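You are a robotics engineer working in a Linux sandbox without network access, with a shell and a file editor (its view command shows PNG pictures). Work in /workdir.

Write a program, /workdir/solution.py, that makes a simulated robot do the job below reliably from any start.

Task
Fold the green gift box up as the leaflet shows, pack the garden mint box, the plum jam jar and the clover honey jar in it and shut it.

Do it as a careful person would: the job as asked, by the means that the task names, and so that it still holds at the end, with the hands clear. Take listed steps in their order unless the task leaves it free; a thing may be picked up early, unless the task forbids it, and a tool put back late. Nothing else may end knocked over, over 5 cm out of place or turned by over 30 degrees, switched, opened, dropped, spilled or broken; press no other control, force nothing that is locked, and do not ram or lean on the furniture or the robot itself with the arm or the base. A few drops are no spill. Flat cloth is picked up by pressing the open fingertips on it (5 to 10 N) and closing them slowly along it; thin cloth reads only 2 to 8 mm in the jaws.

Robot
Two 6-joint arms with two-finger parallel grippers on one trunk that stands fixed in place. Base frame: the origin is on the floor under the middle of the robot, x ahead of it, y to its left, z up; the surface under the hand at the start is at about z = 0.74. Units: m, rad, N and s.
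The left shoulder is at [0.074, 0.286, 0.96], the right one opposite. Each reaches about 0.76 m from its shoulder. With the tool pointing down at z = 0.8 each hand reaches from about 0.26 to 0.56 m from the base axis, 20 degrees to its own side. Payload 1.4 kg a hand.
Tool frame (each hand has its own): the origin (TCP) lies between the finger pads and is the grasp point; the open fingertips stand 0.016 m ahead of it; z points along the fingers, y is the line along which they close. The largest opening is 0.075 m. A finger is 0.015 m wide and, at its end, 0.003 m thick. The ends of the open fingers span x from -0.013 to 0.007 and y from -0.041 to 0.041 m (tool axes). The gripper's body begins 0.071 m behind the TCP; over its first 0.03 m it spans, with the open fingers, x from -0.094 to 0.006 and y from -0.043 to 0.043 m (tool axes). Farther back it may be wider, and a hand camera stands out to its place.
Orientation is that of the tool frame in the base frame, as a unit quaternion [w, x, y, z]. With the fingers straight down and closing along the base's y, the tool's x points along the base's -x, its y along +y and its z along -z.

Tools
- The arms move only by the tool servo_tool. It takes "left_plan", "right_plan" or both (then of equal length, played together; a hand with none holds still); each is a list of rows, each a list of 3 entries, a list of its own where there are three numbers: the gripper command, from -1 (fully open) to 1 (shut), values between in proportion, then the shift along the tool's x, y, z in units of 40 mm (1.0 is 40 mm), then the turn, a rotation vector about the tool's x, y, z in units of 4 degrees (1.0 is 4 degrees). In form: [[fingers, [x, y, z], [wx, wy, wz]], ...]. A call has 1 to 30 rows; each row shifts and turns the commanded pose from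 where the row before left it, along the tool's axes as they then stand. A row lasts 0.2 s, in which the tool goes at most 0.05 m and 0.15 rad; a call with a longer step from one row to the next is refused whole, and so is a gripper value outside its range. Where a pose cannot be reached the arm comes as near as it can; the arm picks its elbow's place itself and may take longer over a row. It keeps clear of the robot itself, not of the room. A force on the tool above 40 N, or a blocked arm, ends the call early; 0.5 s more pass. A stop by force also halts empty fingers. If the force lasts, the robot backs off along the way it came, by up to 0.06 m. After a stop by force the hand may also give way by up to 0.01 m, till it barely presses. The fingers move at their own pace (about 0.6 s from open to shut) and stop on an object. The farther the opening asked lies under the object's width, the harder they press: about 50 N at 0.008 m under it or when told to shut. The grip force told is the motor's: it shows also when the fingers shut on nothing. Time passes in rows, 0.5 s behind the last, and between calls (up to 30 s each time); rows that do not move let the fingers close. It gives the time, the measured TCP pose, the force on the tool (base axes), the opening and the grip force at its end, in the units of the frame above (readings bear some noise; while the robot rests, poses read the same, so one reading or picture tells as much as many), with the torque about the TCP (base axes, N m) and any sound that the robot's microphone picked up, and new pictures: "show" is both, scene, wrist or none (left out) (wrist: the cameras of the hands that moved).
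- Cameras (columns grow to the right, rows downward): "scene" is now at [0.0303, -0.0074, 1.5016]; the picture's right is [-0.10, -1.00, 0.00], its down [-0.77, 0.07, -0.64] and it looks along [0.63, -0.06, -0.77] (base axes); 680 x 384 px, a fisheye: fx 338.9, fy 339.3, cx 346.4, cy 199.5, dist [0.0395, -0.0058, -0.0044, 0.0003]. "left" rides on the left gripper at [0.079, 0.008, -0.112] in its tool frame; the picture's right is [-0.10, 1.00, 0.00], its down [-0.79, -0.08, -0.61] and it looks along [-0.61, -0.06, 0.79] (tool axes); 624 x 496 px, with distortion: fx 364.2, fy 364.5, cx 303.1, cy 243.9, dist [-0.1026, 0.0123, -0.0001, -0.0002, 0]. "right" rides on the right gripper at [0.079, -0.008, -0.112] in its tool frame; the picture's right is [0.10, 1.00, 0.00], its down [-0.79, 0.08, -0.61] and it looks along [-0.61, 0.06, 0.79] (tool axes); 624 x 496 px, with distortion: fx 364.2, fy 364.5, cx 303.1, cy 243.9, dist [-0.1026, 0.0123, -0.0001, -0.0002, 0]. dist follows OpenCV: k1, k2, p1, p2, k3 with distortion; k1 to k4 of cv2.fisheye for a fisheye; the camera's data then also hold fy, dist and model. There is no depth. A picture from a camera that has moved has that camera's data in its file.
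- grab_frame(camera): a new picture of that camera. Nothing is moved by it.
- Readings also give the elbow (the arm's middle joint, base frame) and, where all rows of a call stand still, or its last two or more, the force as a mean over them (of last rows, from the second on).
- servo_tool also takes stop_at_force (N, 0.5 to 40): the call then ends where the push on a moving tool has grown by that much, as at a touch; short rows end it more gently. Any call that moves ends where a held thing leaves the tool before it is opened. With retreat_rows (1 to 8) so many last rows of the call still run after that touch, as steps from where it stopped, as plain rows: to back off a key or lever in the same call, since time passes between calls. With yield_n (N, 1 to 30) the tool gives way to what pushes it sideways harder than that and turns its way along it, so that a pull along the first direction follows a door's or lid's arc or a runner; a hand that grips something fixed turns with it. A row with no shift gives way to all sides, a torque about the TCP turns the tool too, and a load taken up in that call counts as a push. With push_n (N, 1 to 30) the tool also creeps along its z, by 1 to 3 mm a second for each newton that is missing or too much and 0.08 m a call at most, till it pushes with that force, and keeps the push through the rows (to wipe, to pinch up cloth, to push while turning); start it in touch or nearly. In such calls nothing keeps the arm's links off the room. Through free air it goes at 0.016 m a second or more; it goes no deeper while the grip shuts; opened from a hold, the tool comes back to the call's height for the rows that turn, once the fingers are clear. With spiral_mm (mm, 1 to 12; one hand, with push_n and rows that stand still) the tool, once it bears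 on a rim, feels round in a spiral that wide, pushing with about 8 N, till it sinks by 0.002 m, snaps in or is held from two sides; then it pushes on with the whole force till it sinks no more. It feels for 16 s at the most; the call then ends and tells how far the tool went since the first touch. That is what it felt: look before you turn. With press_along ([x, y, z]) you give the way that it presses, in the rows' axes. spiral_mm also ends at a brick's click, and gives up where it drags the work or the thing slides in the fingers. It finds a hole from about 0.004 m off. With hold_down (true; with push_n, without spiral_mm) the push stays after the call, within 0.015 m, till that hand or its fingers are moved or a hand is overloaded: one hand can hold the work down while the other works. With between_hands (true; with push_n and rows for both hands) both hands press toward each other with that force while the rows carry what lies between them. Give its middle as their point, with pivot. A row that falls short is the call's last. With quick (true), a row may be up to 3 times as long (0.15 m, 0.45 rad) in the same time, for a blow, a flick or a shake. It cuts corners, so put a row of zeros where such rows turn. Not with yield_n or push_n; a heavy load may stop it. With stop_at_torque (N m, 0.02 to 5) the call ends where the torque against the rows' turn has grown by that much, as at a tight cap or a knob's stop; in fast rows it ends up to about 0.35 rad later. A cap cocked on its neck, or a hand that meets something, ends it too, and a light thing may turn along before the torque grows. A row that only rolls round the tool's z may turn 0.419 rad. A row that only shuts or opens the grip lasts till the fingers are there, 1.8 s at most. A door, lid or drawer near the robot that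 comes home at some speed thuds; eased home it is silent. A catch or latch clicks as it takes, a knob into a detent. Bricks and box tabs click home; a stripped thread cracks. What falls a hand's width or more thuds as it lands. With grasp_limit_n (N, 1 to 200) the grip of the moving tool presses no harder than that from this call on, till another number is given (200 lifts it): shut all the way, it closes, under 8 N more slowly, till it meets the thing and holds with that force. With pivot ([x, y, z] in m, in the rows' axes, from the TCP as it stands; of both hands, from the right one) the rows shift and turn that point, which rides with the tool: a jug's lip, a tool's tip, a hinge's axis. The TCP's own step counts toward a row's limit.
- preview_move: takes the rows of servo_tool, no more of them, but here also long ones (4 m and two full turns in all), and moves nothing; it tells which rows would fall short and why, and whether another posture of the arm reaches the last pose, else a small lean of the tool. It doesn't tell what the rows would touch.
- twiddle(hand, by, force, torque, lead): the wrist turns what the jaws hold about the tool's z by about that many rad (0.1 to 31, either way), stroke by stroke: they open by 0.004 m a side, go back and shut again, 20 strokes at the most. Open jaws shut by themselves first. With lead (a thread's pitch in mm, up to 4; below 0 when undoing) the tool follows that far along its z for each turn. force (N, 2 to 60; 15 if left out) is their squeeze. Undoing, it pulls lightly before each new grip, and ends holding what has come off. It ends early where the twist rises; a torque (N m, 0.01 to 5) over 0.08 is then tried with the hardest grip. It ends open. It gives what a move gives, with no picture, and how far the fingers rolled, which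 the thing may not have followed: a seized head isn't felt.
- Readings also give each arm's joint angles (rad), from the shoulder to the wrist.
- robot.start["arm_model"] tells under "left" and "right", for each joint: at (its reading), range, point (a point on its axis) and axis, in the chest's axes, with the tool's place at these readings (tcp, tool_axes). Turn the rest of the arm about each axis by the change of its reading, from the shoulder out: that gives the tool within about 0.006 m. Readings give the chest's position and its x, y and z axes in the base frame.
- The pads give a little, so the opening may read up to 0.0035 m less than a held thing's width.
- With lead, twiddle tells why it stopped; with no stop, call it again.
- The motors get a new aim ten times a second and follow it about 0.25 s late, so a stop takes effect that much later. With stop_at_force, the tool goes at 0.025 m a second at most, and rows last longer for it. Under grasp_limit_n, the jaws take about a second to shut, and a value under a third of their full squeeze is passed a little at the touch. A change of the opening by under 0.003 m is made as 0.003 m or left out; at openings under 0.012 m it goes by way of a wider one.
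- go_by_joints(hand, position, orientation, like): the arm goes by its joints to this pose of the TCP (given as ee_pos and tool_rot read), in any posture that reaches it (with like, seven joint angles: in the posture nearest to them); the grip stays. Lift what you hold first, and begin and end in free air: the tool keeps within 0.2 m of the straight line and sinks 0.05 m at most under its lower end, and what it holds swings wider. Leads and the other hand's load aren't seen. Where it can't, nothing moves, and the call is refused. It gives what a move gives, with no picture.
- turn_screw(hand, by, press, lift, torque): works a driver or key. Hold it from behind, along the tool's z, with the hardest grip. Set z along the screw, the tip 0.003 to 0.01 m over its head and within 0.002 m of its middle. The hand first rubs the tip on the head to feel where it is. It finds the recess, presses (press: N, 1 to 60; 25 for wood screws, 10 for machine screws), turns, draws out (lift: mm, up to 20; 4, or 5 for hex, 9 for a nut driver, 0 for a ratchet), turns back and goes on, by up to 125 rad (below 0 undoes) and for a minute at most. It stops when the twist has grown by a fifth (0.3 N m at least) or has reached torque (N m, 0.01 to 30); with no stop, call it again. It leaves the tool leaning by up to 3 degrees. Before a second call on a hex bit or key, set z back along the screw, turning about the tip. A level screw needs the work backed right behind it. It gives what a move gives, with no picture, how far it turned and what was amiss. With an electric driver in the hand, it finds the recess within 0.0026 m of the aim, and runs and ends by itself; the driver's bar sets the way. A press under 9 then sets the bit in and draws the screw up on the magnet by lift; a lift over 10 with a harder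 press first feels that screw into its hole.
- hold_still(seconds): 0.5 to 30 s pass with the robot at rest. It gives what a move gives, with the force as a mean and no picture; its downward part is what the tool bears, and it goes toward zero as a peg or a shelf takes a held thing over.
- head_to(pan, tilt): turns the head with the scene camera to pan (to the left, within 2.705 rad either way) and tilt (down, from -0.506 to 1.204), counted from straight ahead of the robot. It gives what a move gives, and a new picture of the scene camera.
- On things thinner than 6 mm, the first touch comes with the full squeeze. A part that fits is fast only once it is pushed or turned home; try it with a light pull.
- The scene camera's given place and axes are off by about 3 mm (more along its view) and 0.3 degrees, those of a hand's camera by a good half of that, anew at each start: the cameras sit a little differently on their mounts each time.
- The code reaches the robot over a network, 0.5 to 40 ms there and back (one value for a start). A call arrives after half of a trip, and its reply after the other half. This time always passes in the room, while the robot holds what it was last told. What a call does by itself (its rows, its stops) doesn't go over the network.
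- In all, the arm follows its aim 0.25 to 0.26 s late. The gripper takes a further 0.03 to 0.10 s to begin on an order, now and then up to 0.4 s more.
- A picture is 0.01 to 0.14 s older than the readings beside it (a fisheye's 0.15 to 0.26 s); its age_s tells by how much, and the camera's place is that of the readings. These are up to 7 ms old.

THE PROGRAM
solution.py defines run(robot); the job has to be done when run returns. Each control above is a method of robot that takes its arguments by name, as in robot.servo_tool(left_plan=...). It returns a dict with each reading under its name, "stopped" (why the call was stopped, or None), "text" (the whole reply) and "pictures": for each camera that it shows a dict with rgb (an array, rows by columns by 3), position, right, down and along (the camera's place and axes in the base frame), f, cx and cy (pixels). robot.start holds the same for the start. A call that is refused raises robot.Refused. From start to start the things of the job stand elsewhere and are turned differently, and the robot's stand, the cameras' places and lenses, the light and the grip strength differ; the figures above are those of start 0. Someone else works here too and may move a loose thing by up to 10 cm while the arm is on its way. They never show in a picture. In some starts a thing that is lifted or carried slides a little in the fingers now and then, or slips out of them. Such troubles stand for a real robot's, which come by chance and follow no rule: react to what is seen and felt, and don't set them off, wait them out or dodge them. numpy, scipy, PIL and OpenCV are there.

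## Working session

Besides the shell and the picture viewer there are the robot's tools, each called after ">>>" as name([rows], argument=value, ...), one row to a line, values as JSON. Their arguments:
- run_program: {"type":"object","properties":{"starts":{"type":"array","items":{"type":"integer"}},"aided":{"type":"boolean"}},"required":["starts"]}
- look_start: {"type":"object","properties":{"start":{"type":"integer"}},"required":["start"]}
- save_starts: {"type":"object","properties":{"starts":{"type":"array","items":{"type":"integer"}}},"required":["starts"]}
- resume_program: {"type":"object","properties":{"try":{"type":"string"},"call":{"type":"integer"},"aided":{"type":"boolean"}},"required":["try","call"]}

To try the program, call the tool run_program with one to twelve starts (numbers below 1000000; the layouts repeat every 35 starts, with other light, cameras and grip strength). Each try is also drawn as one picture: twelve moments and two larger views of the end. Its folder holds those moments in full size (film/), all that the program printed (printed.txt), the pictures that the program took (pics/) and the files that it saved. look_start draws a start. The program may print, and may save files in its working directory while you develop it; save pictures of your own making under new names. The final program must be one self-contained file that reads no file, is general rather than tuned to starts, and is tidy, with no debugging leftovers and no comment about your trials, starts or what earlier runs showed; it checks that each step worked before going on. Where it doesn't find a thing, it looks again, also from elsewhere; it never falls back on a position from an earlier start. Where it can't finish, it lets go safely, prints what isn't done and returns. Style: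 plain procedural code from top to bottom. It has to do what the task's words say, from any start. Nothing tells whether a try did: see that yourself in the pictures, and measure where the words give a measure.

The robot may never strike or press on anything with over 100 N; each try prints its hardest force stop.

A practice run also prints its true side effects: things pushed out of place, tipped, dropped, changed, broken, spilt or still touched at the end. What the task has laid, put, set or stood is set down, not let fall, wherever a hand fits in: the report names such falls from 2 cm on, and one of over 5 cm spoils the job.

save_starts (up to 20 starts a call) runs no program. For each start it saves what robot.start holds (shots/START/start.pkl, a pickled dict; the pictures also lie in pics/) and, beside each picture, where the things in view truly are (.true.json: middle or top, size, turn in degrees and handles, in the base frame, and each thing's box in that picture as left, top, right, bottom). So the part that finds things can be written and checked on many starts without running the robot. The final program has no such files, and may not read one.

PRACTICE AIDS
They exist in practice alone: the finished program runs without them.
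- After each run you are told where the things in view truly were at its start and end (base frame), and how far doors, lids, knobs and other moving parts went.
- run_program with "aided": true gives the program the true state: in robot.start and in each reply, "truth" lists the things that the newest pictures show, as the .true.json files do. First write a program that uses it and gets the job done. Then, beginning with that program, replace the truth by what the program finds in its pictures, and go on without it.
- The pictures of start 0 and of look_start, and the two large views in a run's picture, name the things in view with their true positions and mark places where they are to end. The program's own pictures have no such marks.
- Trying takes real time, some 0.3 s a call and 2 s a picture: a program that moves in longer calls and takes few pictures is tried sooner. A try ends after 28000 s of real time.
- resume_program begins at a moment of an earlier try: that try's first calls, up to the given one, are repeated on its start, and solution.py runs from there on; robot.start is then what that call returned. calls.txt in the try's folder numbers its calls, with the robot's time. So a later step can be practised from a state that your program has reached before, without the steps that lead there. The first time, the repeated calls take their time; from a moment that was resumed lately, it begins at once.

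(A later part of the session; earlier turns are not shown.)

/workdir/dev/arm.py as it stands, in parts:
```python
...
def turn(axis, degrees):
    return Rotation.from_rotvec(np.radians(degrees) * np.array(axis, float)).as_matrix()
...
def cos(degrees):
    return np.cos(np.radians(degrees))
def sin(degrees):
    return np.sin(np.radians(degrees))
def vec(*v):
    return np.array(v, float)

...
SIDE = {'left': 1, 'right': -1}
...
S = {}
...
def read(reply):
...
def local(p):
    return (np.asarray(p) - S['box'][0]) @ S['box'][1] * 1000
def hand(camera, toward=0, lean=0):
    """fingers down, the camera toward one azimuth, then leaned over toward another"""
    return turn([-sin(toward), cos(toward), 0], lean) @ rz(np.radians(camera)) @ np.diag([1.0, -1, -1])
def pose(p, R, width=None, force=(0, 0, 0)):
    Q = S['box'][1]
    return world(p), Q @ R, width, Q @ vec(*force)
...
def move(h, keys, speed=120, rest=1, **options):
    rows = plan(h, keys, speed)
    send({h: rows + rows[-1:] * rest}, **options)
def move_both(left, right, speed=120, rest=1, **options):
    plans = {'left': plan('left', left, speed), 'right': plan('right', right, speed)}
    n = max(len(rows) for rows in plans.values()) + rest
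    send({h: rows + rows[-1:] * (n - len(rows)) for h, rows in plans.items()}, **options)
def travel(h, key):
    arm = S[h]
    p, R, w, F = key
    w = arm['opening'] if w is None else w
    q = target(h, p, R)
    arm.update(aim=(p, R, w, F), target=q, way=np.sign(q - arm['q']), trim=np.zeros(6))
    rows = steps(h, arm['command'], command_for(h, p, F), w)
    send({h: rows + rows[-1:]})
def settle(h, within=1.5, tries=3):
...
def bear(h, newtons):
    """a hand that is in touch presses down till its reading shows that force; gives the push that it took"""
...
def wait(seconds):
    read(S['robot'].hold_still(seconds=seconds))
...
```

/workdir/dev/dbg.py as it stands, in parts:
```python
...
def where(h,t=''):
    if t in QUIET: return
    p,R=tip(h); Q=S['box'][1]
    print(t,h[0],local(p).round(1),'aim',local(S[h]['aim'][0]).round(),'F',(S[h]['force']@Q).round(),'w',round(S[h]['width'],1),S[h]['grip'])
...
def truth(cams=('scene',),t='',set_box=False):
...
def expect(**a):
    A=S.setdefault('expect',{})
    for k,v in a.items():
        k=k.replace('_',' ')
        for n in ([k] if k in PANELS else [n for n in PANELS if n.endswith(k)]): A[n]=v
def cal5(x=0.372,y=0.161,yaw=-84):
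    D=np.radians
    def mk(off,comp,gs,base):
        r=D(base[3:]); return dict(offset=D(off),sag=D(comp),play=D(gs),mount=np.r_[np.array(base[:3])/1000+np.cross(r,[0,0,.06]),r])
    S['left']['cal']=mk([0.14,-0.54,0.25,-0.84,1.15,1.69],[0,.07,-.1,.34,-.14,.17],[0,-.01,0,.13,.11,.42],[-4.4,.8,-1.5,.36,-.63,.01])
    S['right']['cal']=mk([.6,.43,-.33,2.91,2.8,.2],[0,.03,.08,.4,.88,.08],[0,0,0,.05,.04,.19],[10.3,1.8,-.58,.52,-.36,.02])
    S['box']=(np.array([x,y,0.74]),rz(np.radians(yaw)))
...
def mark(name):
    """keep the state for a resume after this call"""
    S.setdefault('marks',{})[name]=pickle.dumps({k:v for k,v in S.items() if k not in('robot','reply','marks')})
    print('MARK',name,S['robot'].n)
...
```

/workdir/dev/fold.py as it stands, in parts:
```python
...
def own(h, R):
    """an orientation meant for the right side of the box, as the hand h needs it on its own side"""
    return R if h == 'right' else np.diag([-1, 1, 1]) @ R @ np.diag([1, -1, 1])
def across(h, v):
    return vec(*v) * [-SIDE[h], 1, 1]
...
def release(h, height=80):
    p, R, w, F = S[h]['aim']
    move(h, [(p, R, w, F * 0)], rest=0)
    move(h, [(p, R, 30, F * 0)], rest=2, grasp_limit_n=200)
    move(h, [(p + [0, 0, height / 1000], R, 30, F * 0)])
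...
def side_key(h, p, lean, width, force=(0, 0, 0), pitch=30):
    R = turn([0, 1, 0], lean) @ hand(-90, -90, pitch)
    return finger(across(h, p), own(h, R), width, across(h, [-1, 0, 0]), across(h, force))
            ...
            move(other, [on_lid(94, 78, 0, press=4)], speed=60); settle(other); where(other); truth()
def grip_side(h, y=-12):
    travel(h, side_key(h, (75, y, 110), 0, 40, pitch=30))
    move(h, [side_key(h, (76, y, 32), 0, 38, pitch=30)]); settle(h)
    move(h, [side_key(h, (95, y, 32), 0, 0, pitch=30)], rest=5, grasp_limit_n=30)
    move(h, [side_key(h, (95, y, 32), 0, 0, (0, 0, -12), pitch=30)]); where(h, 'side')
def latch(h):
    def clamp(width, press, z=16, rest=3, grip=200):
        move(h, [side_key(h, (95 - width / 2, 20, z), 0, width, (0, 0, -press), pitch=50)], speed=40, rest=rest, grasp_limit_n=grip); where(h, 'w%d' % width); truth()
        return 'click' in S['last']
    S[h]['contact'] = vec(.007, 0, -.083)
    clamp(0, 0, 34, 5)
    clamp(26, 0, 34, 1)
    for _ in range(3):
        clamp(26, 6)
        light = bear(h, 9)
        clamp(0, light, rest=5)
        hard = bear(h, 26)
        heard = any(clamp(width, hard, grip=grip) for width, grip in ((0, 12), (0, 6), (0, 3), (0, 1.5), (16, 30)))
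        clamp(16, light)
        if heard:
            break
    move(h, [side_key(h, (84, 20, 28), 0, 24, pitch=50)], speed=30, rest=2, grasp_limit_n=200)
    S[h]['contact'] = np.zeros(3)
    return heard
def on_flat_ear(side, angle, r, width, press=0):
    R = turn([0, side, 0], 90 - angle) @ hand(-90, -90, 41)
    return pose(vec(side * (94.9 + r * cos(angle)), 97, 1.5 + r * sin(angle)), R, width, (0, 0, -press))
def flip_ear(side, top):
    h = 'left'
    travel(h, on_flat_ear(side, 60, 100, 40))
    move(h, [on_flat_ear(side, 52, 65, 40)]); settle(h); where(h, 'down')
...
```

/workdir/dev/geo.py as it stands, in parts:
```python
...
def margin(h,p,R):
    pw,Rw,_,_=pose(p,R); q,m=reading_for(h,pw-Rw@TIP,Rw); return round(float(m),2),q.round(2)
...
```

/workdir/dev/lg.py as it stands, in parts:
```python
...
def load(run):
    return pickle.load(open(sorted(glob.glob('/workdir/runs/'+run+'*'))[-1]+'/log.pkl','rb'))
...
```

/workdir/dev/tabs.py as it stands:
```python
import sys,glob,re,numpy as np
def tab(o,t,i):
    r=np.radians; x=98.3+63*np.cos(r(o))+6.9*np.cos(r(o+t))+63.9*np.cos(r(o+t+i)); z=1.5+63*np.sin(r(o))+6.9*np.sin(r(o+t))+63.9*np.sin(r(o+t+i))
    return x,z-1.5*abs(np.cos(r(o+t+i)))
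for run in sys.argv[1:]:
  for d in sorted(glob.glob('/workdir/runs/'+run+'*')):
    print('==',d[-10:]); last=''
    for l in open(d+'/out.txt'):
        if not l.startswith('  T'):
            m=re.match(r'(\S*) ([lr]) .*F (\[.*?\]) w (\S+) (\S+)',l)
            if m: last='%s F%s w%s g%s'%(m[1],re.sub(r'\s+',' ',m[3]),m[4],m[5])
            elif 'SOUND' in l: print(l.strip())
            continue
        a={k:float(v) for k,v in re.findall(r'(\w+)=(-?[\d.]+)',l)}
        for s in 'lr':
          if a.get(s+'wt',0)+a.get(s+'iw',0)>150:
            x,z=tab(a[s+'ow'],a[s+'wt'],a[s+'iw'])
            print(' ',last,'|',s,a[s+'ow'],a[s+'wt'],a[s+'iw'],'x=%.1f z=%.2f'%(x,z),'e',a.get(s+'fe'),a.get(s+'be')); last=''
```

```bash
cd /workdir/dev && python3 tabs.py 070 | cut -c1-100 | grep -v '| l 89.5 92.1'; W=150 ./pr 070 | sed -E 's/ (lbe|lfe|low|lwt|liw|tuck)=(8|9|-1)[0-9.]*//g' | sed -n '/MARK l/,/MARK q2/p'; tail -3 ../runs/070*/out.txt | cut -c1-250
```

```text
== 070_start5
  w0 F[-1. 1. -2.] w8.0 g53.8 | l 90.5 55.6 123.7 x=91.8 z=4.44 e 89.9 90.0
  w26 F[-1. -1. -2.] w26.2 g0.9 | l 88.5 39.7 113.7 x=65.6 z=12.83 e 89.4 89.4
  w26 F[ 0. -4. 11.] w26.0 g0.7 | l 89.1 46.6 113.8 x=72.0 z=8.93 e 89.4 89.4
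  w0 F[-2. -1. 3.] w8.4 g54.1 | l 90.5 56.6 122.8 x=91.8 z=4.34 e 89.9 89.9
  w0 F[ 1. -1. 25.] w8.8 g13.5 | l 90.4 59.8 119.7 x=91.8 z=4.03 e 89.9 89.9
  w0 F[ 1. -1. 25.] w9.0 g6.5 | l 90.2 64.1 115.7 x=91.9 z=3.59 e 89.8 89.8
  w0 F[ 0. -2. 22.] w9.2 g5.4 | l 90.2 65.1 114.7 x=91.8 z=3.48 e 89.7 89.7
  w0 F[-0. -1. 20.] w9.2 g6.0 | l 90.2 65.5 114.4 x=91.9 z=3.44 e 89.7 89.7
  w16 F[-0. -1. 19.] w16.0 g2.6 | l 89.5 73.1 99.4 x=83.4 z=3.07 e 89.5 89.5
  w16 F[-0. -1. 4.] w16.0 g2.5 | l 89.5 72.9 99.6 x=83.4 z=3.10 e 89.5 89.5
  w26 F[-0. -1. 4.] w26.0 g0.4 | l 88.7 69.8 93.7 x=73.8 z=5.71 e 89.4 89.4
  w0 F[-2. -1. 7.] w8.6 g53.7 | l 90.3 69.8 110.2 x=91.8 z=2.94 e 89.8 89.8
  w0 F[-1. -1. 23.] w9.0 g13.6 | l 90.0 70.5 109.5 x=91.8 z=2.90 e 89.6 89.6
  w0 F[-0. -1. 23.] w9.4 g7.2 | l 89.9 72.6 107.5 x=91.8 z=2.67 e 89.6 89.6
  w0 F[-0. -2. 23.] w9.4 g7.1 | l 89.8 74.4 105.8 x=91.9 z=2.48 e 89.5 89.5
  w0 F[ 0. -1. 22.] w9.6 g5.9 | l 89.8 76.8 103.5 x=91.9 z=2.20 e 89.5 89.5
SOUND #39 heard: click, click
  w16 F[ 0. 0. 20.] w15.6 g0.1 | l 90.1 82.5 97.9 x=91.9 z=1.48 e 89.7 89.7
  w16 F[-1. -1. 9.] w15.6 g0.3 | l 90.0 82.6 97.8 x=91.9 z=1.48 e 89.6 89.6
   | l 89.6 82.2 97.1 x=90.7 z=1.57 e 89.5 89.5
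  side F[-1. 0. 12.] w9.0 g29.2 | l 89.8 82.2 98.1 x=91.8 z=1.56 e 89.5 89.5
   | l 89.7 82.2 98.2 x=91.9 z=1.57 e 89.5 89.5
  ride F[ 2. 1. -2.] w0.0 g41.9 | l 90.0 82.2 98.2 x=91.9 z=1.53 e 89.6 89.6
  roll F[1. 1. 2.] w71.6 g0.1 | l 89.9 82.2 98.2 x=91.9 z=1.54 e 89.6 89.6
  roll F[ 2. -1. 2.] w59.6 g0.1 | l 89.9 82.2 98.2 x=91.9 z=1.54 e 89.6 89.6
  roll F[ 3. -1. 3.] w31.2 g1.6 | l 89.9 82.2 98.2 x=91.9 z=1.54 e 89.6 89.6
  w0 F[-4. 3. -2.] w8.6 g36.6 | l 89.9 82.2 98.2 x=91.9 z=1.54 e 89.6 None
   | r 90.5 52.9 125.0 x=90.4 z=4.69 e 90.0 None
  w26 F[-1. -0. -1.] w25.6 g0.5 | l 89.7 82.2 98.2 x=91.9 z=1.57 e 89.5 None
   | r 88.3 37.1 114.6 x=64.2 z=14.01 e 89.4 None
  w26 F[ 0. -2. 9.] w25.8 g0.7 | l 89.8 82.2 98.2 x=91.9 z=1.56 e 89.5 None
   | r 90.4 45.1 118.0 x=74.8 z=7.64 e 90.0 None
  w0 F[-0. -0. 6.] w8.2 g53.7 | l 89.8 82.2 98.2 x=91.9 z=1.56 e 89.6 None
   | r 90.5 57.3 122.1 x=91.8 z=4.27 e 89.9 None
  w0 F[-1. -3. 26.] w8.6 g13.6 | l 89.8 82.2 98.2 x=91.9 z=1.56 e 89.6 None
   | r 90.4 59.4 120.1 x=91.8 z=4.07 e 89.9 None
  w0 F[-1. -3. 25.] w8.8 g6.6 | l 89.8 82.2 98.2 x=91.9 z=1.56 e 89.6 None
   | r 90.4 60.5 119.1 x=91.8 z=3.95 e 90.0 None
  w0 F[-1. -2. 26.] w8.8 g6.7 | l 89.8 82.2 98.2 x=91.9 z=1.56 e 89.6 None
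   | r 90.4 60.8 118.8 x=91.8 z=3.92 e 90.0 None
  w0 F[-0. -2. 26.] w8.8 g5.9 | l 89.8 82.2 98.2 x=91.9 z=1.56 e 89.6 None
   | r 90.3 61.4 118.2 x=91.8 z=3.87 e 89.9 None
  w16 F[-1. -2. 25.] w16.0 g0.4 | l 89.8 82.2 98.2 x=91.9 z=1.56 e 89.6 None
   | r 89.4 68.5 103.3 x=82.8 z=3.72 e 89.5 None
  w16 F[ 0. -2. 7.] w16.0 g0.7 | l 89.9 82.2 98.2 x=91.9 z=1.54 e 89.6 None
   | r 89.4 69.0 102.8 x=82.8 z=3.66 e 89.5 None
  w26 F[-0. -1. 5.] w26.0 g0.3 | l 89.9 82.2 98.2 x=91.9 z=1.54 e 89.6 None
   | r 88.8 64.8 98.8 x=74.1 z=6.19 e 89.4 None
  w0 F[ 1. -1. 9.] w8.4 g54.2 | l 90.0 82.2 98.2 x=91.9 z=1.53 e 89.6 None
   | r 90.0 69.4 110.6 x=91.8 z=3.03 e 89.6 None
  w0 F[ 0. -2. 26.] w8.8 g13.7 | l 90.0 82.2 98.2 x=91.9 z=1.53 e 89.6 None
   | r 90.0 69.4 110.6 x=91.8 z=3.03 e 89.6 None
  w0 F[-1. -2. 26.] w9.0 g5.9 | l 90.0 82.2 98.2 x=91.9 z=1.53 e 89.6 None
   | r 89.9 70.0 110.1 x=91.9 z=2.97 e 89.6 None
  w0 F[-1. -1. 26.] w9.0 g6.1 | l 90.0 82.2 98.2 x=91.9 z=1.53 e 89.6 None
   | r 89.9 70.4 109.6 x=91.8 z=2.92 e 89.6 None
  w0 F[-1. -2. 26.] w9.0 g5.3 | l 90.0 82.2 98.2 x=91.9 z=1.53 e 89.6 None
   | r 89.9 71.1 108.9 x=91.8 z=2.84 e 89.6 None
  w16 F[ 1. -2. 27.] w16.4 g1.1 | l 90.0 82.2 98.2 x=91.9 z=1.53 e 89.6 None
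   | r 89.9 69.7 109.0 x=90.4 z=2.99 e 89.6 None
  w16 F[ 1. -2. 10.] w16.2 g0.1 | l 90.0 82.2 98.2 x=91.9 z=1.53 e 89.6 None
   | r 89.9 69.5 109.1 x=90.3 z=3.01 e 89.6 None
  w26 F[-1. -2. 5.] w26.2 g0.2 | l 90.0 82.2 98.2 x=91.9 z=1.53 e 89.6 None
   | r 88.7 67.1 95.9 x=73.4 z=6.17 e 89.4 None
  w0 F[-0. -1. 8.] w8.4 g54.2 | l 90.1 82.2 98.2 x=91.9 z=1.51 e 89.7 None
   | r 90.0 68.8 111.3 x=92.0 z=3.09 e 89.6 None
  w0 F[-1. -2. 26.] w8.8 g13.5 | l 90.1 82.2 98.2 x=91.9 z=1.51 e 89.7 None
   | r 90.0 68.8 111.2 x=91.9 z=3.10 e 89.6 None
  w0 F[-1. -2. 26.] w9.0 g6.3 | l 90.1 82.2 98.2 x=91.9 z=1.51 e 89.7 None
   | r 90.0 69.4 110.7 x=92.0 z=3.03 e 89.6 None
  w0 F[-1. -2. 26.] w9.0 g6.4 | l 90.1 82.2 98.2 x=91.9 z=1.51 e 89.7 None
   | r 89.9 70.0 110.0 x=91.8 z=2.97 e 89.6 None
  w0 F[-1. -3. 26.] w9.0 g5.6 | l 90.1 82.2 98.2 x=91.9 z=1.51 e 89.7 None
   | r 89.9 70.9 109.2 x=91.9 z=2.87 e 89.6 None
  w16 F[ 2. -3. 28.] w16.4 g1.5 | l 90.1 82.2 98.2 x=91.9 z=1.51 e 89.7 None
   | r 89.9 69.7 109.0 x=90.4 z=2.99 e 89.6 None
  w16 F[ 1. -2. 11.] w16.2 g0.3 | l 90.1 82.2 98.2 x=91.9 z=1.51 e 89.7 None
   | r 89.9 69.6 109.1 x=90.4 z=3.00 e 89.6 None
   | l 90.0 82.2 98.2 x=91.9 z=1.53 e 89.6 None
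MARK l 43
 T #45 ([0.368, 0.193, 0.742], -96.0, 1) B=88.1 F=88.1 lid=4.6 rbe=86.5 rlw=-1.8
side l [-94.9 -7.1 34.2] aim [-95. -6. 35.] F [-1. 0. 12.] w 9.0 29.2
 T #53 ([0.367, 0.193, 0.742], -96.0, 1) B=88.3 F=88.1 rbe=86.5 riw=22.9 rlw=4.4
 T #55 ([0.408, 0.17, 0.741], -91.0, 0) B=88.3 F=88.1 rbe=86.5 riw=22.9 rlw=4.4
MARK a 55
ride r [170.4 26. 70.4] aim [180. 26. 66.] F [2. 1. -2.] w 0.0 41.9
 T #64 ([0.408, 0.171, 0.742], -90.0, 0) rbe=86.5 rfe=82.2 riw=56.7 rlw=4.4 row=16.6 rwt=11.7
roll r [147.6 18.6 79.] aim [154. 25. 81.] F [1. 1. 2.] w 71.6 0.1
 T #67 ([0.408, 0.171, 0.741], -90.0, 0) rbe=86.5 rfe=85.9 riw=57 rlw=4.4 row=55.2 rwt=11.5
roll r [77. 22.1 66.5] aim [81. 25. 70.] F [2. -1. 2.] w 59.6 0.1
 T #70 ([0.409, 0.171, 0.741], -90.0, 0) B=88.3 rbe=90 rfe=90 riw=72.6 rlw=4.4 row=90.4 rwt=12.7
roll r [82.7 25.3 34.9] aim [81. 24. 37.] F [3. -1. 3.] w 31.2 1.6
 T #73 ([0.409, 0.171, 0.741], -90.0, 0) B=88.3 F=88.1 rfe=89.5 riw=136.9 rlw=4.4 row=89.7 rwt=9.9
MARK q2 73
  T  #133 ([0.409, 0.172, 0.741], -91.0, 0) B=86.3 F=87.4 lfe=89.7 lid=0.5 liw=98.2 llw=0.2 low=90.1 lwt=82.2 rfe=89.6 riw=109.1 rlw=4.5 row=89.9 rwt=69.6 tuck=-0.9
  T  #136 ([0.409, 0.172, 0.742], -91.0, 0) B=86.3 F=87.6 lfe=89.6 lid=0.5 liw=98.2 llw=0.2 low=90 lwt=82.2 rfe=85 riw=71.3 rlw=4.5 row=51.6 rwt=40.6
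MARK r 136
```

```bash
cd /workdir/dev
python3 - <<'E'
s=open('fold.py').read()
a=s.index('def latch'); b=s.index('def on_flat_ear')
s=s[:a]+'''def latch(h):
    def clamp(width, press, z=16, rest=3, grip=200):
        move(h, [side_key(h, (95 - width / 2, 20, z), 0, width, (0, 0, -press), pitch=50)], speed=40, rest=rest, grasp_limit_n=grip); where(h, 'w%d' % width); truth()
        return 'click' in S['last']
    S[h]['contact'] = vec(.007, 0, -.083)
    clamp(0, 0, 34, 5)
    clamp(34, 0, 34, 1)
    clamp(34, 6)
    light = bear(h, 9)
    for _ in range(4):
        clamp(34, light)
        hard = bear(h, 30)
        clamp(34, hard, rest=15)
        clamp(34, light - 3, rest=1)
        clamp(0, light - 3, rest=5)
        clamp(0, hard - 6, rest=2)
        hard = bear(h, 30)
        heard = any(clamp(width, hard, rest=rest, grip=grip) for width, grip, rest in ((0, 12, 2), (0, 5, 12), (16, 30, 5)))
        if heard:
            clamp(16, hard, rest=8)
            break
    move(h, [side_key(h, (84, 20, 28), 0, 24, pitch=50)], speed=30, rest=2, grasp_limit_n=200)
    S[h]['contact'] = np.zeros(3)
    return heard
'''+s[b:]
open('fold.py','w').write(s)
E
cat > e39.py <<'E'
def main(robot):
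    latch('right')
    move('right',[side_key('right',(80,0,90),0,30,pitch=40)],grasp_limit_n=200); truth(set_box=True)
    expect(outer=90,top=90,inner=90,ear=90,right_wing=4)
    mark('r')
E
./mk e39.py 070 q2 | tail -1
```

```text
resume 070_start5 337
```

>>> resume_program(try="070_start5", call=337, aided=true)

```text
start 5: the program ran to its end; ended at 508 s after 28 calls; force stops 0; side effects: gift box left side is still touched; gift box left inner is still touched; picture: runs/071_start5/film.png
truly, at the start (base frame, m): green gift box middle [0.359, 0.138, 0.741], turned -82.0 degrees; garden mint box middle [0.359, -0.195, 0.758], turned 62.0 degrees; green gift box inside top [0.363, 0.138, 0.743], turned -82.0 degrees; plum jam jar middle [0.505, -0.274, 0.764], turned 62.0 degrees; clover honey jar middle [0.432, -0.234, 0.764], turned 62.0 degrees; green gift box front wall middle [0.27, 0.125, 0.741], turned to 0.0 degrees (shut 90.0, open 0.0); green gift box right front ear middle [0.288, 0.005, 0.741], turned to -0.0 degrees (shut 90.0, open 0.0); green gift box right outer wall middle [0.378, 0.009, 0.741], turned to -0.0 degrees (shut 90.0, open 0.0); green gift box right wall top middle [0.383, -0.026, 0.741], turned to 0.0 degrees (shut 90.0, open 0.0); green gift box back wall middle [0.449, 0.151, 0.741], turned to -0.0 degrees (shut 90.0, open 0.0); preserves tray middle [0.43, -0.233, 0.745], turned 62.0 degrees; green gift box right back ear middle [0.465, 0.03, 0.741], turned to 0.0 degrees (shut 90.0, open 0.0); green gift box right inner wall middle [0.388, -0.06, 0.741], turned to 0.0 degrees (shut 90.0, open 0.0); green gift box left front ear middle [0.253, 0.245, 0.741], turned to -0.0 degrees (shut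 90.0, open 0.0); green gift box left outer wall middle [0.34, 0.266, 0.741], turned to -0.0 degrees (shut 90.0, open 0.0); green gift box left back ear middle [0.43, 0.27, 0.741], turned to 0.0 degrees (shut 90.0, open 0.0)
truly, at the end (base frame, m): green gift box middle [0.409, 0.171, 0.742], turned -91.0 degrees; garden mint box middle [0.359, -0.195, 0.758], turned 62.0 degrees; green gift box inside top [0.413, 0.171, 0.743], turned -91.0 degrees; green gift box left inner wall middle [0.411, 0.263, 0.774], turned to 98.2 degrees (shut 90.0, open 0.0); green gift box left outer wall middle [0.411, 0.269, 0.773], turned to 89.9 degrees (shut 90.0, open 0.0); green gift box left wall top middle [0.411, 0.266, 0.805], turned to 82.2 degrees (shut 90.0, open 0.0); green gift box left front ear middle [0.377, 0.267, 0.772], turned to 89.6 degrees (shut 90.0, open 0.0); green gift box right wall top middle [0.408, 0.076, 0.805], turned to 88.7 degrees (shut 90.0, open 0.0); green gift box left back ear middle [0.444, 0.266, 0.772], turned to 89.6 degrees (shut 90.0, open 0.0); green gift box right lid wing middle [0.466, 0.06, 0.863], turned to 4.4 degrees (shut 90.0, open 0.0); green gift box right inner wall middle [0.408, 0.08, 0.774], turned to 90.6 degrees (shut 90.0, open 0.0); green gift box right outer wall middle [0.408, 0.073, 0.773], turned to 89.6 degrees (shut 90.0, open 0.0); green gift box right front ear middle [0.375, 0.076, 0.772], turned to 89.5 degrees (shut 90.0, open 0.0); green gift box left lid wing middle [0.471, 0.281, 0.863], turned to 0.2 degrees (shut 90.0, open 0.0); green gift box front wall middle [0.35, 0.172, 0.773], turned to 89.0 degrees (shut 90.0, open 0.0); green gift box lid middle [0.47, 0.17, 0.862], turned to 0.6 degrees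 (shut 90.0, open 0.0)
truly, parts that move: green gift box front wall turns from 90 (shut) to 0 (open) degrees: 0 at the start, 0 to 89 on the way, 89 at the end; green gift box right front ear turns from 90 (shut) to 0 (open) degrees: -0 at the start, -0 to 90 on the way, 89.5 at the end; green gift box right outer wall turns from 90 (shut) to 0 (open) degrees: -0 at the start, -0 to 90.5 on the way, 89.6 at the end; green gift box right wall top turns from 90 (shut) to 0 (open) degrees: 0 at the start, -0.7 to 88.9 on the way, 88.7 at the end; green gift box back wall turns from 90 (shut) to 0 (open) degrees: -0 at the start, -0 to 89 on the way, 89 at the end; green gift box right back ear turns from 90 (shut) to 0 (open) degrees: 0 at the start, 0 to 90 on the way, 90 at the end; green gift box right inner wall turns from 90 (shut) to 0 (open) degrees: 0 at the start, 0 to 136.9 on the way, 90.6 at the end; green gift box left front ear turns from 90 (shut) to 0 (open) degrees: -0 at the start, -0 to 90 on the way, 89.6 at the end
```

```bash
cd /workdir/dev && sed -i "s/for s in 'lr':/for s in os.environ.get('H','lr'):/; s/^import sys,/import os,sys,/" tabs.py; H=r python3 tabs.py 071 | cut -c1-80; tail -3 ../runs/071*/out.txt | cut -c1-250
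```

```text
== 071_start5
  w0 F[-4. 3. -3.] w8.4 g45.5 | r 90.5 53.5 125.0 x=91.1 z=4.64 e 90.0 None
  w34 F[ 0. -2. 7.] w34.4 g0.7 | r 90.2 42.8 118.5 x=73.1 z=8.47 e 89.7 None
  w34 F[ 1. -1. 6.] w34.4 g1.0 | r 90.2 42.8 118.4 x=73.0 z=8.51 e 89.8 None
  w34 F[-0. -1. 28.] w34.2 g0.0 | r 89.5 88.3 70.9 x=68.7 z=4.68 e 89.5 None
  w34 F[ 0. -1. 4.] w34.2 g0.2 | r 89.6 87.5 71.6 x=68.6 z=4.77 e 89.5 None
  w0 F[-1. 1. 2.] w8.4 g53.6 | r 89.9 70.4 109.7 x=91.9 z=2.93 e 89.6 None
  w0 F[-0. -1. 25.] w8.4 g54.1 | r 89.9 70.6 109.5 x=91.9 z=2.90 e 89.6 None
  w0 F[-1. -1. 28.] w8.8 g13.5 | r 89.9 71.1 108.9 x=91.8 z=2.84 e 89.6 None
SOUND #22 heard: click, click
  w0 F[-0. -1. 27.] w9.2 g6.9 | r 89.7 80.5 99.8 x=91.8 z=1.77 e 89.5 None
  w16 F[-1. -1. 27.] w16.2 g0.0 | r 89.6 88.9 91.5 x=91.8 z=0.78 e 89.5 None
   | r 89.6 88.7 90.6 x=90.6 z=0.79 e 89.5 None
  T  #25 ([0.409, 0.171, 0.741], -91.0, 0) B=88.8 F=88.8 lfe=89.6 lid=0.6 liw=98.2 llw=0.2 low=89.9 lwt=82.2 rfe=89.5 riw=91.5 rlw=4.4 row=89.6 rwt=88.9
  T  #28 ([0.409, 0.171, 0.742], -91.0, 0) B=89 F=89 lfe=89.6 lid=0.6 liw=98.2 llw=0.2 low=89.9 lwt=82.2 rfe=89.5 riw=90.6 rlw=4.4 row=89.6 rwt=88.7
MARK r 28
```

```bash
cd /workdir/dev
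cat > g10.py <<'E'
from geo import *
cal5(0.41,0.17,-91)
BOX={'front':89,'back':89}
for s in SIDE: BOX.update({s+' outer':90,s+' top':90,s+' inner':90,s+' front ear':90,s+' back ear':90})
def mg(h,p,R):
    m,q=margin(h,p,R); return '%d'%min(9,m*20+.99) if m>0 else '.'
if __name__=='__main__':
  print('wing sweep: rows theta; toward 20..-100, lean 35,45,55,65')
  for h in SIDE:
    for th in (0,45,90,130,170):
        p=across(h,vec(87+45*cos(th),59-45*sin(th),118))
        print(h,th,' '.join('%d:'%t+''.join(mg(h,p,own(h,hand(t,t,l))) for l in (35,45,55,65)) for t in range(20,-101,-20)))
  print('tuck grip: pitch lean, theta 0..110')
  for h in SIDE:
   for x in (55,0):
    for lean in (0,20,45,60,75):
      for cam in (0,180):
        print(h,x,lean,cam,''.join(mg(h,across(h,vec(x,59-30*sin(th),179+30*cos(th))),own(h,turn([1,0,0],th)@hand(cam,0,lean))) for th in range(0,161,10)),end=' | ')
      print()
E
python3 g10.py
```

```text
wing sweep: rows theta; toward 20..-100, lean 35,45,55,65
left 0 20:.... 0:641. -20:9999 -40:9999 -60:9999 -80:9999 -100:9999
left 45 20:.... 0:741. -20:9999 -40:9999 -60:9999 -80:9997 -100:9997
left 90 20:1... 0:963. -20:9999 -40:9999 -60:9997 -80:9995 -100:9996
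left 130 20:2... 0:9861 -20:9999 -40:9999 -60:9998 -80:9996 -100:9998
left 170 20:31.. 0:9973 -20:9999 -40:9999 -60:9999 -80:9999 -100:9999
right 0 20:9998 0:9999 -20:9999 -40:9999 -60:9999 -80:9999 -100:9999
right 45 20:9998 0:9999 -20:9999 -40:9999 -60:9999 -80:9999 -100:9999
right 90 20:9998 0:9999 -20:9999 -40:9999 -60:9999 -80:9999 -100:9999
right 130 20:9999 0:9999 -20:9999 -40:9999 -60:9999 -80:9999 -100:9999
right 170 20:.399 0:9999 -20:9999 -40:9999 -60:9999 -80:9999 -100:.799
tuck grip: pitch lean, theta 0..110
left 55 0 0 179999975........ | left 55 0 180 288888853........ | 
left 55 20 0 399999853........ | left 55 20 180 399999974........ | 
left 55 45 0 289899964........ | left 55 45 180 389999998........ | 
left 55 60 0 .43333456........ | left 55 60 180 1599876541....... | 
left 55 75 0 ................. | left 55 75 180 ...13432......... | 
left 0 0 0 .69999997........ | left 0 0 180 265555664........ | 
left 0 20 0 399999963........ | left 0 20 180 588888963........ | 
left 0 45 0 599999962........ | left 0 45 180 699999995........ | 
left 0 60 0 599999984........ | left 0 60 180 6999988871....... | 
left 0 75 0 132222333........ | left 0 75 180 2655433222....... | 
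right 55 0 0 .....99998....... | right 55 0 180 ........34....... | 
right 55 20 0 ..59999995....... | right 55 20 180 ......1372....... | 
right 55 45 0 9999999972....... | right 55 45 180 .....13561....... | 
right 55 60 0 9999999951....... | right 55 60 180 .....14663....... | 
right 55 75 0 9999999742....... | right 55 75 180 ......357532..... | 
right 0 0 0 ......29871...... | right 0 0 180 ........27....... | 
right 0 20 0 ....9999992...... | right 0 20 180 .......365....... | 
right 0 45 0 .999999995....... | right 0 45 180 ......3584....... | 
right 0 60 0 9999999984....... | right 0 60 180 .....135852...... | 
right 0 75 0 99999999642...... | right 0 75 180 ......25875421... | 
```

```bash
cd /workdir/dev && python3 - <<'E'
import pickle,json,glob
d=json.load(open(glob.glob('/workdir/shots/5/pics/*scene.true.json')[0]))
for t in (d if isinstance(d,list) else d['things']):
    if 'gift box ' not in t['name'] or 'inside' in t['name']: print(t)
E
cat >> fold.py <<'E'

# ---------------------------------------------------------------- packing
# name: width, place in the box, lean of the hand, fingertips above the thing's foot and beyond its middle, squeeze
ITEMS = {'garden mint box': (45, (-36, 5), 36, 12, 8, 14), 'plum jam jar': (43, (40, -17), 30, 22, 9, 30), 'clover honey jar': (43, (16, 26), 44, 24, 11, 30)}
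def pack(name, foot, azimuth):
    h = 'right'
    size, place, lean, up, beyond, squeeze = ITEMS[name]
    R = hand(azimuth, azimuth, lean)
    p = foot + vec(-cos(azimuth) * beyond, -sin(azimuth) * beyond, up) / 1000
    none = np.zeros(3)
    travel(h, (p + [0, 0, 0.12], R, 68, none))
    move(h, [(p + [0, 0, 0.04], R, 68, none)]); settle(h)
    move(h, [(p, R, 68, none)], speed=60); settle(h); where(h, 'at')
    move(h, [(p, R, 0, none)], rest=5, grasp_limit_n=squeeze); where(h, 'grip')
    move(h, [(p + [0, 0, 0.09], R, 0, none)], speed=100)
    R, x, y = hand(-90, -90, lean), place[0], place[1] + beyond
    move(h, [pose((x + 100, y - 20, up + 95), R, 0), pose((x, y - 6, up + 95), R, 0)], speed=150); settle(h); where(h, 'over')
    move(h, [pose((x, y, up + 14), R, 0)], speed=70); settle(h); where(h, 'low')
    move(h, [pose((x, y, up + 2), R, 0, (0, 0, -3))], speed=30); where(h, 'set')
    move(h, [pose((x, y, up + 2), R, size + 9)], rest=2, grasp_limit_n=200)
    move(h, [pose((x, y - 8, up + 30), R, size + 9), pose((x, y - 20, up + 100), R, size + 9)])

# ---------------------------------------------------------------- the lid
def on_wing(h, angle, gap=0, push=1, d=42):
    along, normal = vec(cos(angle), -sin(angle), 0), vec(sin(angle), cos(angle), 0)
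    toward = np.interp(angle, [0, 40, 140], [-12, -22, -90])
    R = hand(toward, toward, np.interp(angle, [0, 140], [42, 56]))
    return pose(across(h, vec(87.1, 60, 123) + along * d + normal * (5 + gap)), own(h, R), 0, across(h, -normal * 3 * push))
def fold_wing(h, top):
    travel(h, on_wing(h, 0, 22, 0, 100))
    move(h, [on_wing(h, 0, 22, 0, 80), on_wing(h, 0, 22, 0)]); settle(h, 2.5)
    move(h, [on_wing(h, a) for a in np.linspace(0, top, 12)], speed=70)
    settle(h, 2.5, 2); where(h); truth(('scene', h))
    wait(4)
    move(h, [on_wing(h, a, push=0) for a in (140, 115, 95)] + [on_wing(h, 80, 20, 0, 60)])
def lid_point(x, lid, s, off=0):
    return vec(x, 60 - s * sin(lid) + off * cos(lid), 64.5 + s * cos(lid) + off * sin(lid))
def tuck_point(x, lid, tuck, d, off=0):
    a = lid + tuck
    return lid_point(x, lid, 114.4) + vec(0, off * cos(a) - d * sin(a), d * cos(a) + off * sin(a))
def on_tuck(lid, tuck, width, force=(0, 0, 0), out=0, off=0):
    R = turn([1, 0, 0], lid + tuck) @ hand(0, 0, 55)
    return pose(tuck_point(40 + out * sin(55), lid, tuck, 22 + out * cos(55), off), R, width, force)
def fold_tuck():
    h = 'right'
    travel(h, on_tuck(0, 0, 50, out=90))
    move(h, [on_tuck(0, 0, 50)]); settle(h)
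    move(h, [on_tuck(0, 0, 0)], rest=5, grasp_limit_n=40); where(h, 'tuck')
    move(h, [on_tuck(0, 0, 0, (0, 0, -7))] + [on_tuck(-2, a, 0, (0, 2, -7)) for a in (15, 40, 65, 90)], speed=90); where(h); truth()
    wait(2)
    move(h, [on_tuck(a, 88 - a * 0.8, 0, (0, -f, -g)) for a, f, g in ((8, 3, 7), (18, 3, 6), (30, 1, 5), (42, 0, 4))], speed=70); settle(h, 3); where(h); truth()
def lid_finger(lid, press, gap=0):
    return pose(lid_point(-40, lid, 48, 3.5 + gap), hand(180, 175, 35), 0, -vec(0, cos(lid), sin(lid)) * press)
def tuck_finger(lid, tuck, press, gap=0):
    a = lid + tuck
    return pose(tuck_point(10, lid, tuck, 32, 5 + gap), hand(-45, -45, 50), 0, -vec(0, cos(a), sin(a)) * press)
def shut_lid():
    move('right', [on_tuck(35, 50, 0)], rest=0)
    move('right', [on_tuck(35, 50, 30, off=8)], rest=2, grasp_limit_n=200)
    move('right', [on_tuck(35, 50, 30, out=80, off=8)]); a = truth(set_box=True)
    lid, tuck = a.get('lid', 20), a.get('tuck', 50); expect(lid=lid, tuck=tuck)
    mark('t')
    travel('left', pose((-170, 60, 170), hand(180, 185, 35), 0))
    move('left', [lid_finger(lid, 0, 25)]); settle('left')
    travel('right', tuck_finger(lid, tuck, 0, 40))
    move('right', [tuck_finger(lid, tuck, 0, 8)]); settle('right')
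    path = [(lid, tuck, 0, 0), (35, tuck + 5, 1, 1), (45, 75, 2, 3), (50, 95, 5, 5), (54, 112, 8, 6), (61, 117, 9, 6), (69, 111, 9, 5)]
    for l, t, f, g in path:
        move_both([lid_finger(l, f)], [tuck_finger(l, t, g)], speed=50); where('left'); where('right'); truth(); expect(lid=l, tuck=t)
    move('right', [tuck_finger(69, 111, 0, 30)]); truth(); expect(lid=90, tuck=90)
    move('left', [lid_finger(80, 10), lid_finger(91, 14)], speed=40); bear('left', 18); where('left'); truth()
    wait(5)
    move('left', [lid_finger(90, 0, 10), lid_finger(90, 0, 90)]); truth()
    wait(10); truth()
E
python3 - <<'E'
s=open('/workdir/dev/fold.py').read()
a=s.index('def grip_side'); b=s.index('def latch')
s=s[:a]+'''def grip_side(h, y=-12, pitch=30):
    travel(h, side_key(h, (75, y - 20, 110), 0, 40, pitch=pitch))
    move(h, [side_key(h, (76, y, 32), 0, 38, pitch=pitch)]); settle(h)
    move(h, [side_key(h, (95, y, 32), 0, 0, pitch=pitch)], rest=5, grasp_limit_n=30)
    move(h, [side_key(h, (95, y, 32), 0, 0, (0, 0, -12), pitch=pitch)]); where(h, 'side')
'''+s[b:]
open('/workdir/dev/fold.py','w').write(s)
E
cat > e40.py <<'E'
def main(robot):
    release('left',100); travel('left',pose((-220,-20,150),hand(-110,-110,30),0)); truth(set_box=True)
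    travel('right',pose((250,-30,150),hand(-90,-90,30),68))
    pack('garden mint box',vec(0.359,-0.195,0.745),242)
    pack('plum jam jar',vec(0.505,-0.274,0.745),185)
    pack('clover honey jar',vec(0.432,-0.234,0.745),190)
    truth(set_box=True)
    r=robot.grab_frame(camera='scene')
    for x in r.get('truth',[]):
        if x['name'] in ITEMS: print(x['name'],local(x['centre']).round(),x.get('yaw'),x.get('tilt'))
    mark('k')
    grip_side('right'); truth(set_box=True)
    fold_wing('left',168); truth(set_box=True); expect(left_wing=100)
    grip_side('left',-16,46); release('right',100); truth(set_box=True)
    fold_wing('right',168); truth(set_box=True); expect(right_wing=100)
    p,R,w,F=S['left']['aim']; move('left',[(p,R,30,F*0)],rest=2,grasp_limit_n=200); move('left',[(p+[-0.04,0,0.05],R,30,F*0),(p+[-0.04,0.1,0.1],R,30,F*0)])
    mark('w')
    travel('right',pose((190,40,250),hand(0,0,50),50))
    fold_tuck()
    shut_lid()
E
./mk e40.py 071 r
```

```text
{'name': 'green gift box', 'centre': [0.359, 0.138, 0.741], 'size': [0.196, 0.118, 0.003], 'yaw': -82.0, 'tilt': 0, 'foot_top_z': [0.74, 0.743], 'box': [273, 147, 357, 192]}
{'name': 'garden mint box', 'centre': [0.359, -0.195, 0.758], 'size': [0.07, 0.045, 0.026], 'yaw': 62.0, 'tilt': 0, 'foot_top_z': [0.745, 0.771], 'box': [435, 168, 471, 202]}
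{'name': 'green gift box inside', 'top': [0.363, 0.138, 0.743], 'size': [0.152, 0.091], 'yaw': -82.0}
{'name': 'plum jam jar', 'centre': [0.505, -0.274, 0.764], 'size': [0.043, 0.043, 0.038], 'yaw': 62.0, 'tilt': 0, 'foot_top_z': [0.745, 0.783], 'box': [476, 128, 494, 147]}
{'name': 'clover honey jar', 'centre': [0.432, -0.234, 0.764], 'size': [0.043, 0.043, 0.038], 'yaw': 62.0, 'tilt': 0, 'foot_top_z': [0.745, 0.783], 'box': [460, 150, 480, 171]}
{'name': 'preserves tray', 'centre': [0.43, -0.233, 0.745], 'size': [0.13, 0.27, 0.011], 'yaw': 62.0, 'tilt': 0, 'foot_top_z': [0.74, 0.751], 'box': [418, 116, 510, 219]}
sim time 155
travel:203<pack r.f+/tuck 0, r.f-/tuck 0, r.f+/lid 0, r.f-/right wing 0, r.plate/tuck 1, r.f+/right wing 6
fold_wing:500<main hands 18
main:627 l.cam/BODY 185
fold_tuck:519<main r.motor/BODY 182
shut_lid:528<main r.wrist/BODY 154, r.motor/BODY 152
travel:203<shut_lid r.wrist/BODY 165, r.motor/BODY 168, r.f-/tuck 0, r.f+/tuck 0, r.f-/lid 7
shut_lid:537<main l.plate/tuck 0, l.plate/lid 1, l.plate/left wing 6
UNREACHABLE right [-11.   3. 107.] [1.05 1.32 0.24 1.2  0.5  0.98]
UNREACHABLE right [-36.   9.  80.] [1.06 1.38 0.24 1.14 0.5  0.99]
UNREACHABLE right [-36.  12.  39.] [1.05 1.45 0.24 1.07 0.5  0.99]
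UNREACHABLE right [-36.  13.  18.] [1.05 1.49 0.24 1.03 0.5  0.99]
UNREACHABLE right [-36.   9.  28.] [1.06 1.47 0.24 1.05 0.5  0.99]
UNREACHABLE right [-36.  -3.  89.] [1.08 1.36 0.24 1.17 0.51 1.01]
UNREACHABLE right [ 40.  -8. 167.] [ 1.01  0.82  2.27 -1.6   0.03 -1.62]
UNREACHABLE right [ 40. -38. 147.] [ 1.09  0.94  2.29 -1.78  0.1  -1.68]
UNREACHABLE right [ 89. -61. 171.] [ 1.08  0.62  2.58 -1.64  0.1  -1.49]
resume 071_start5 365
```

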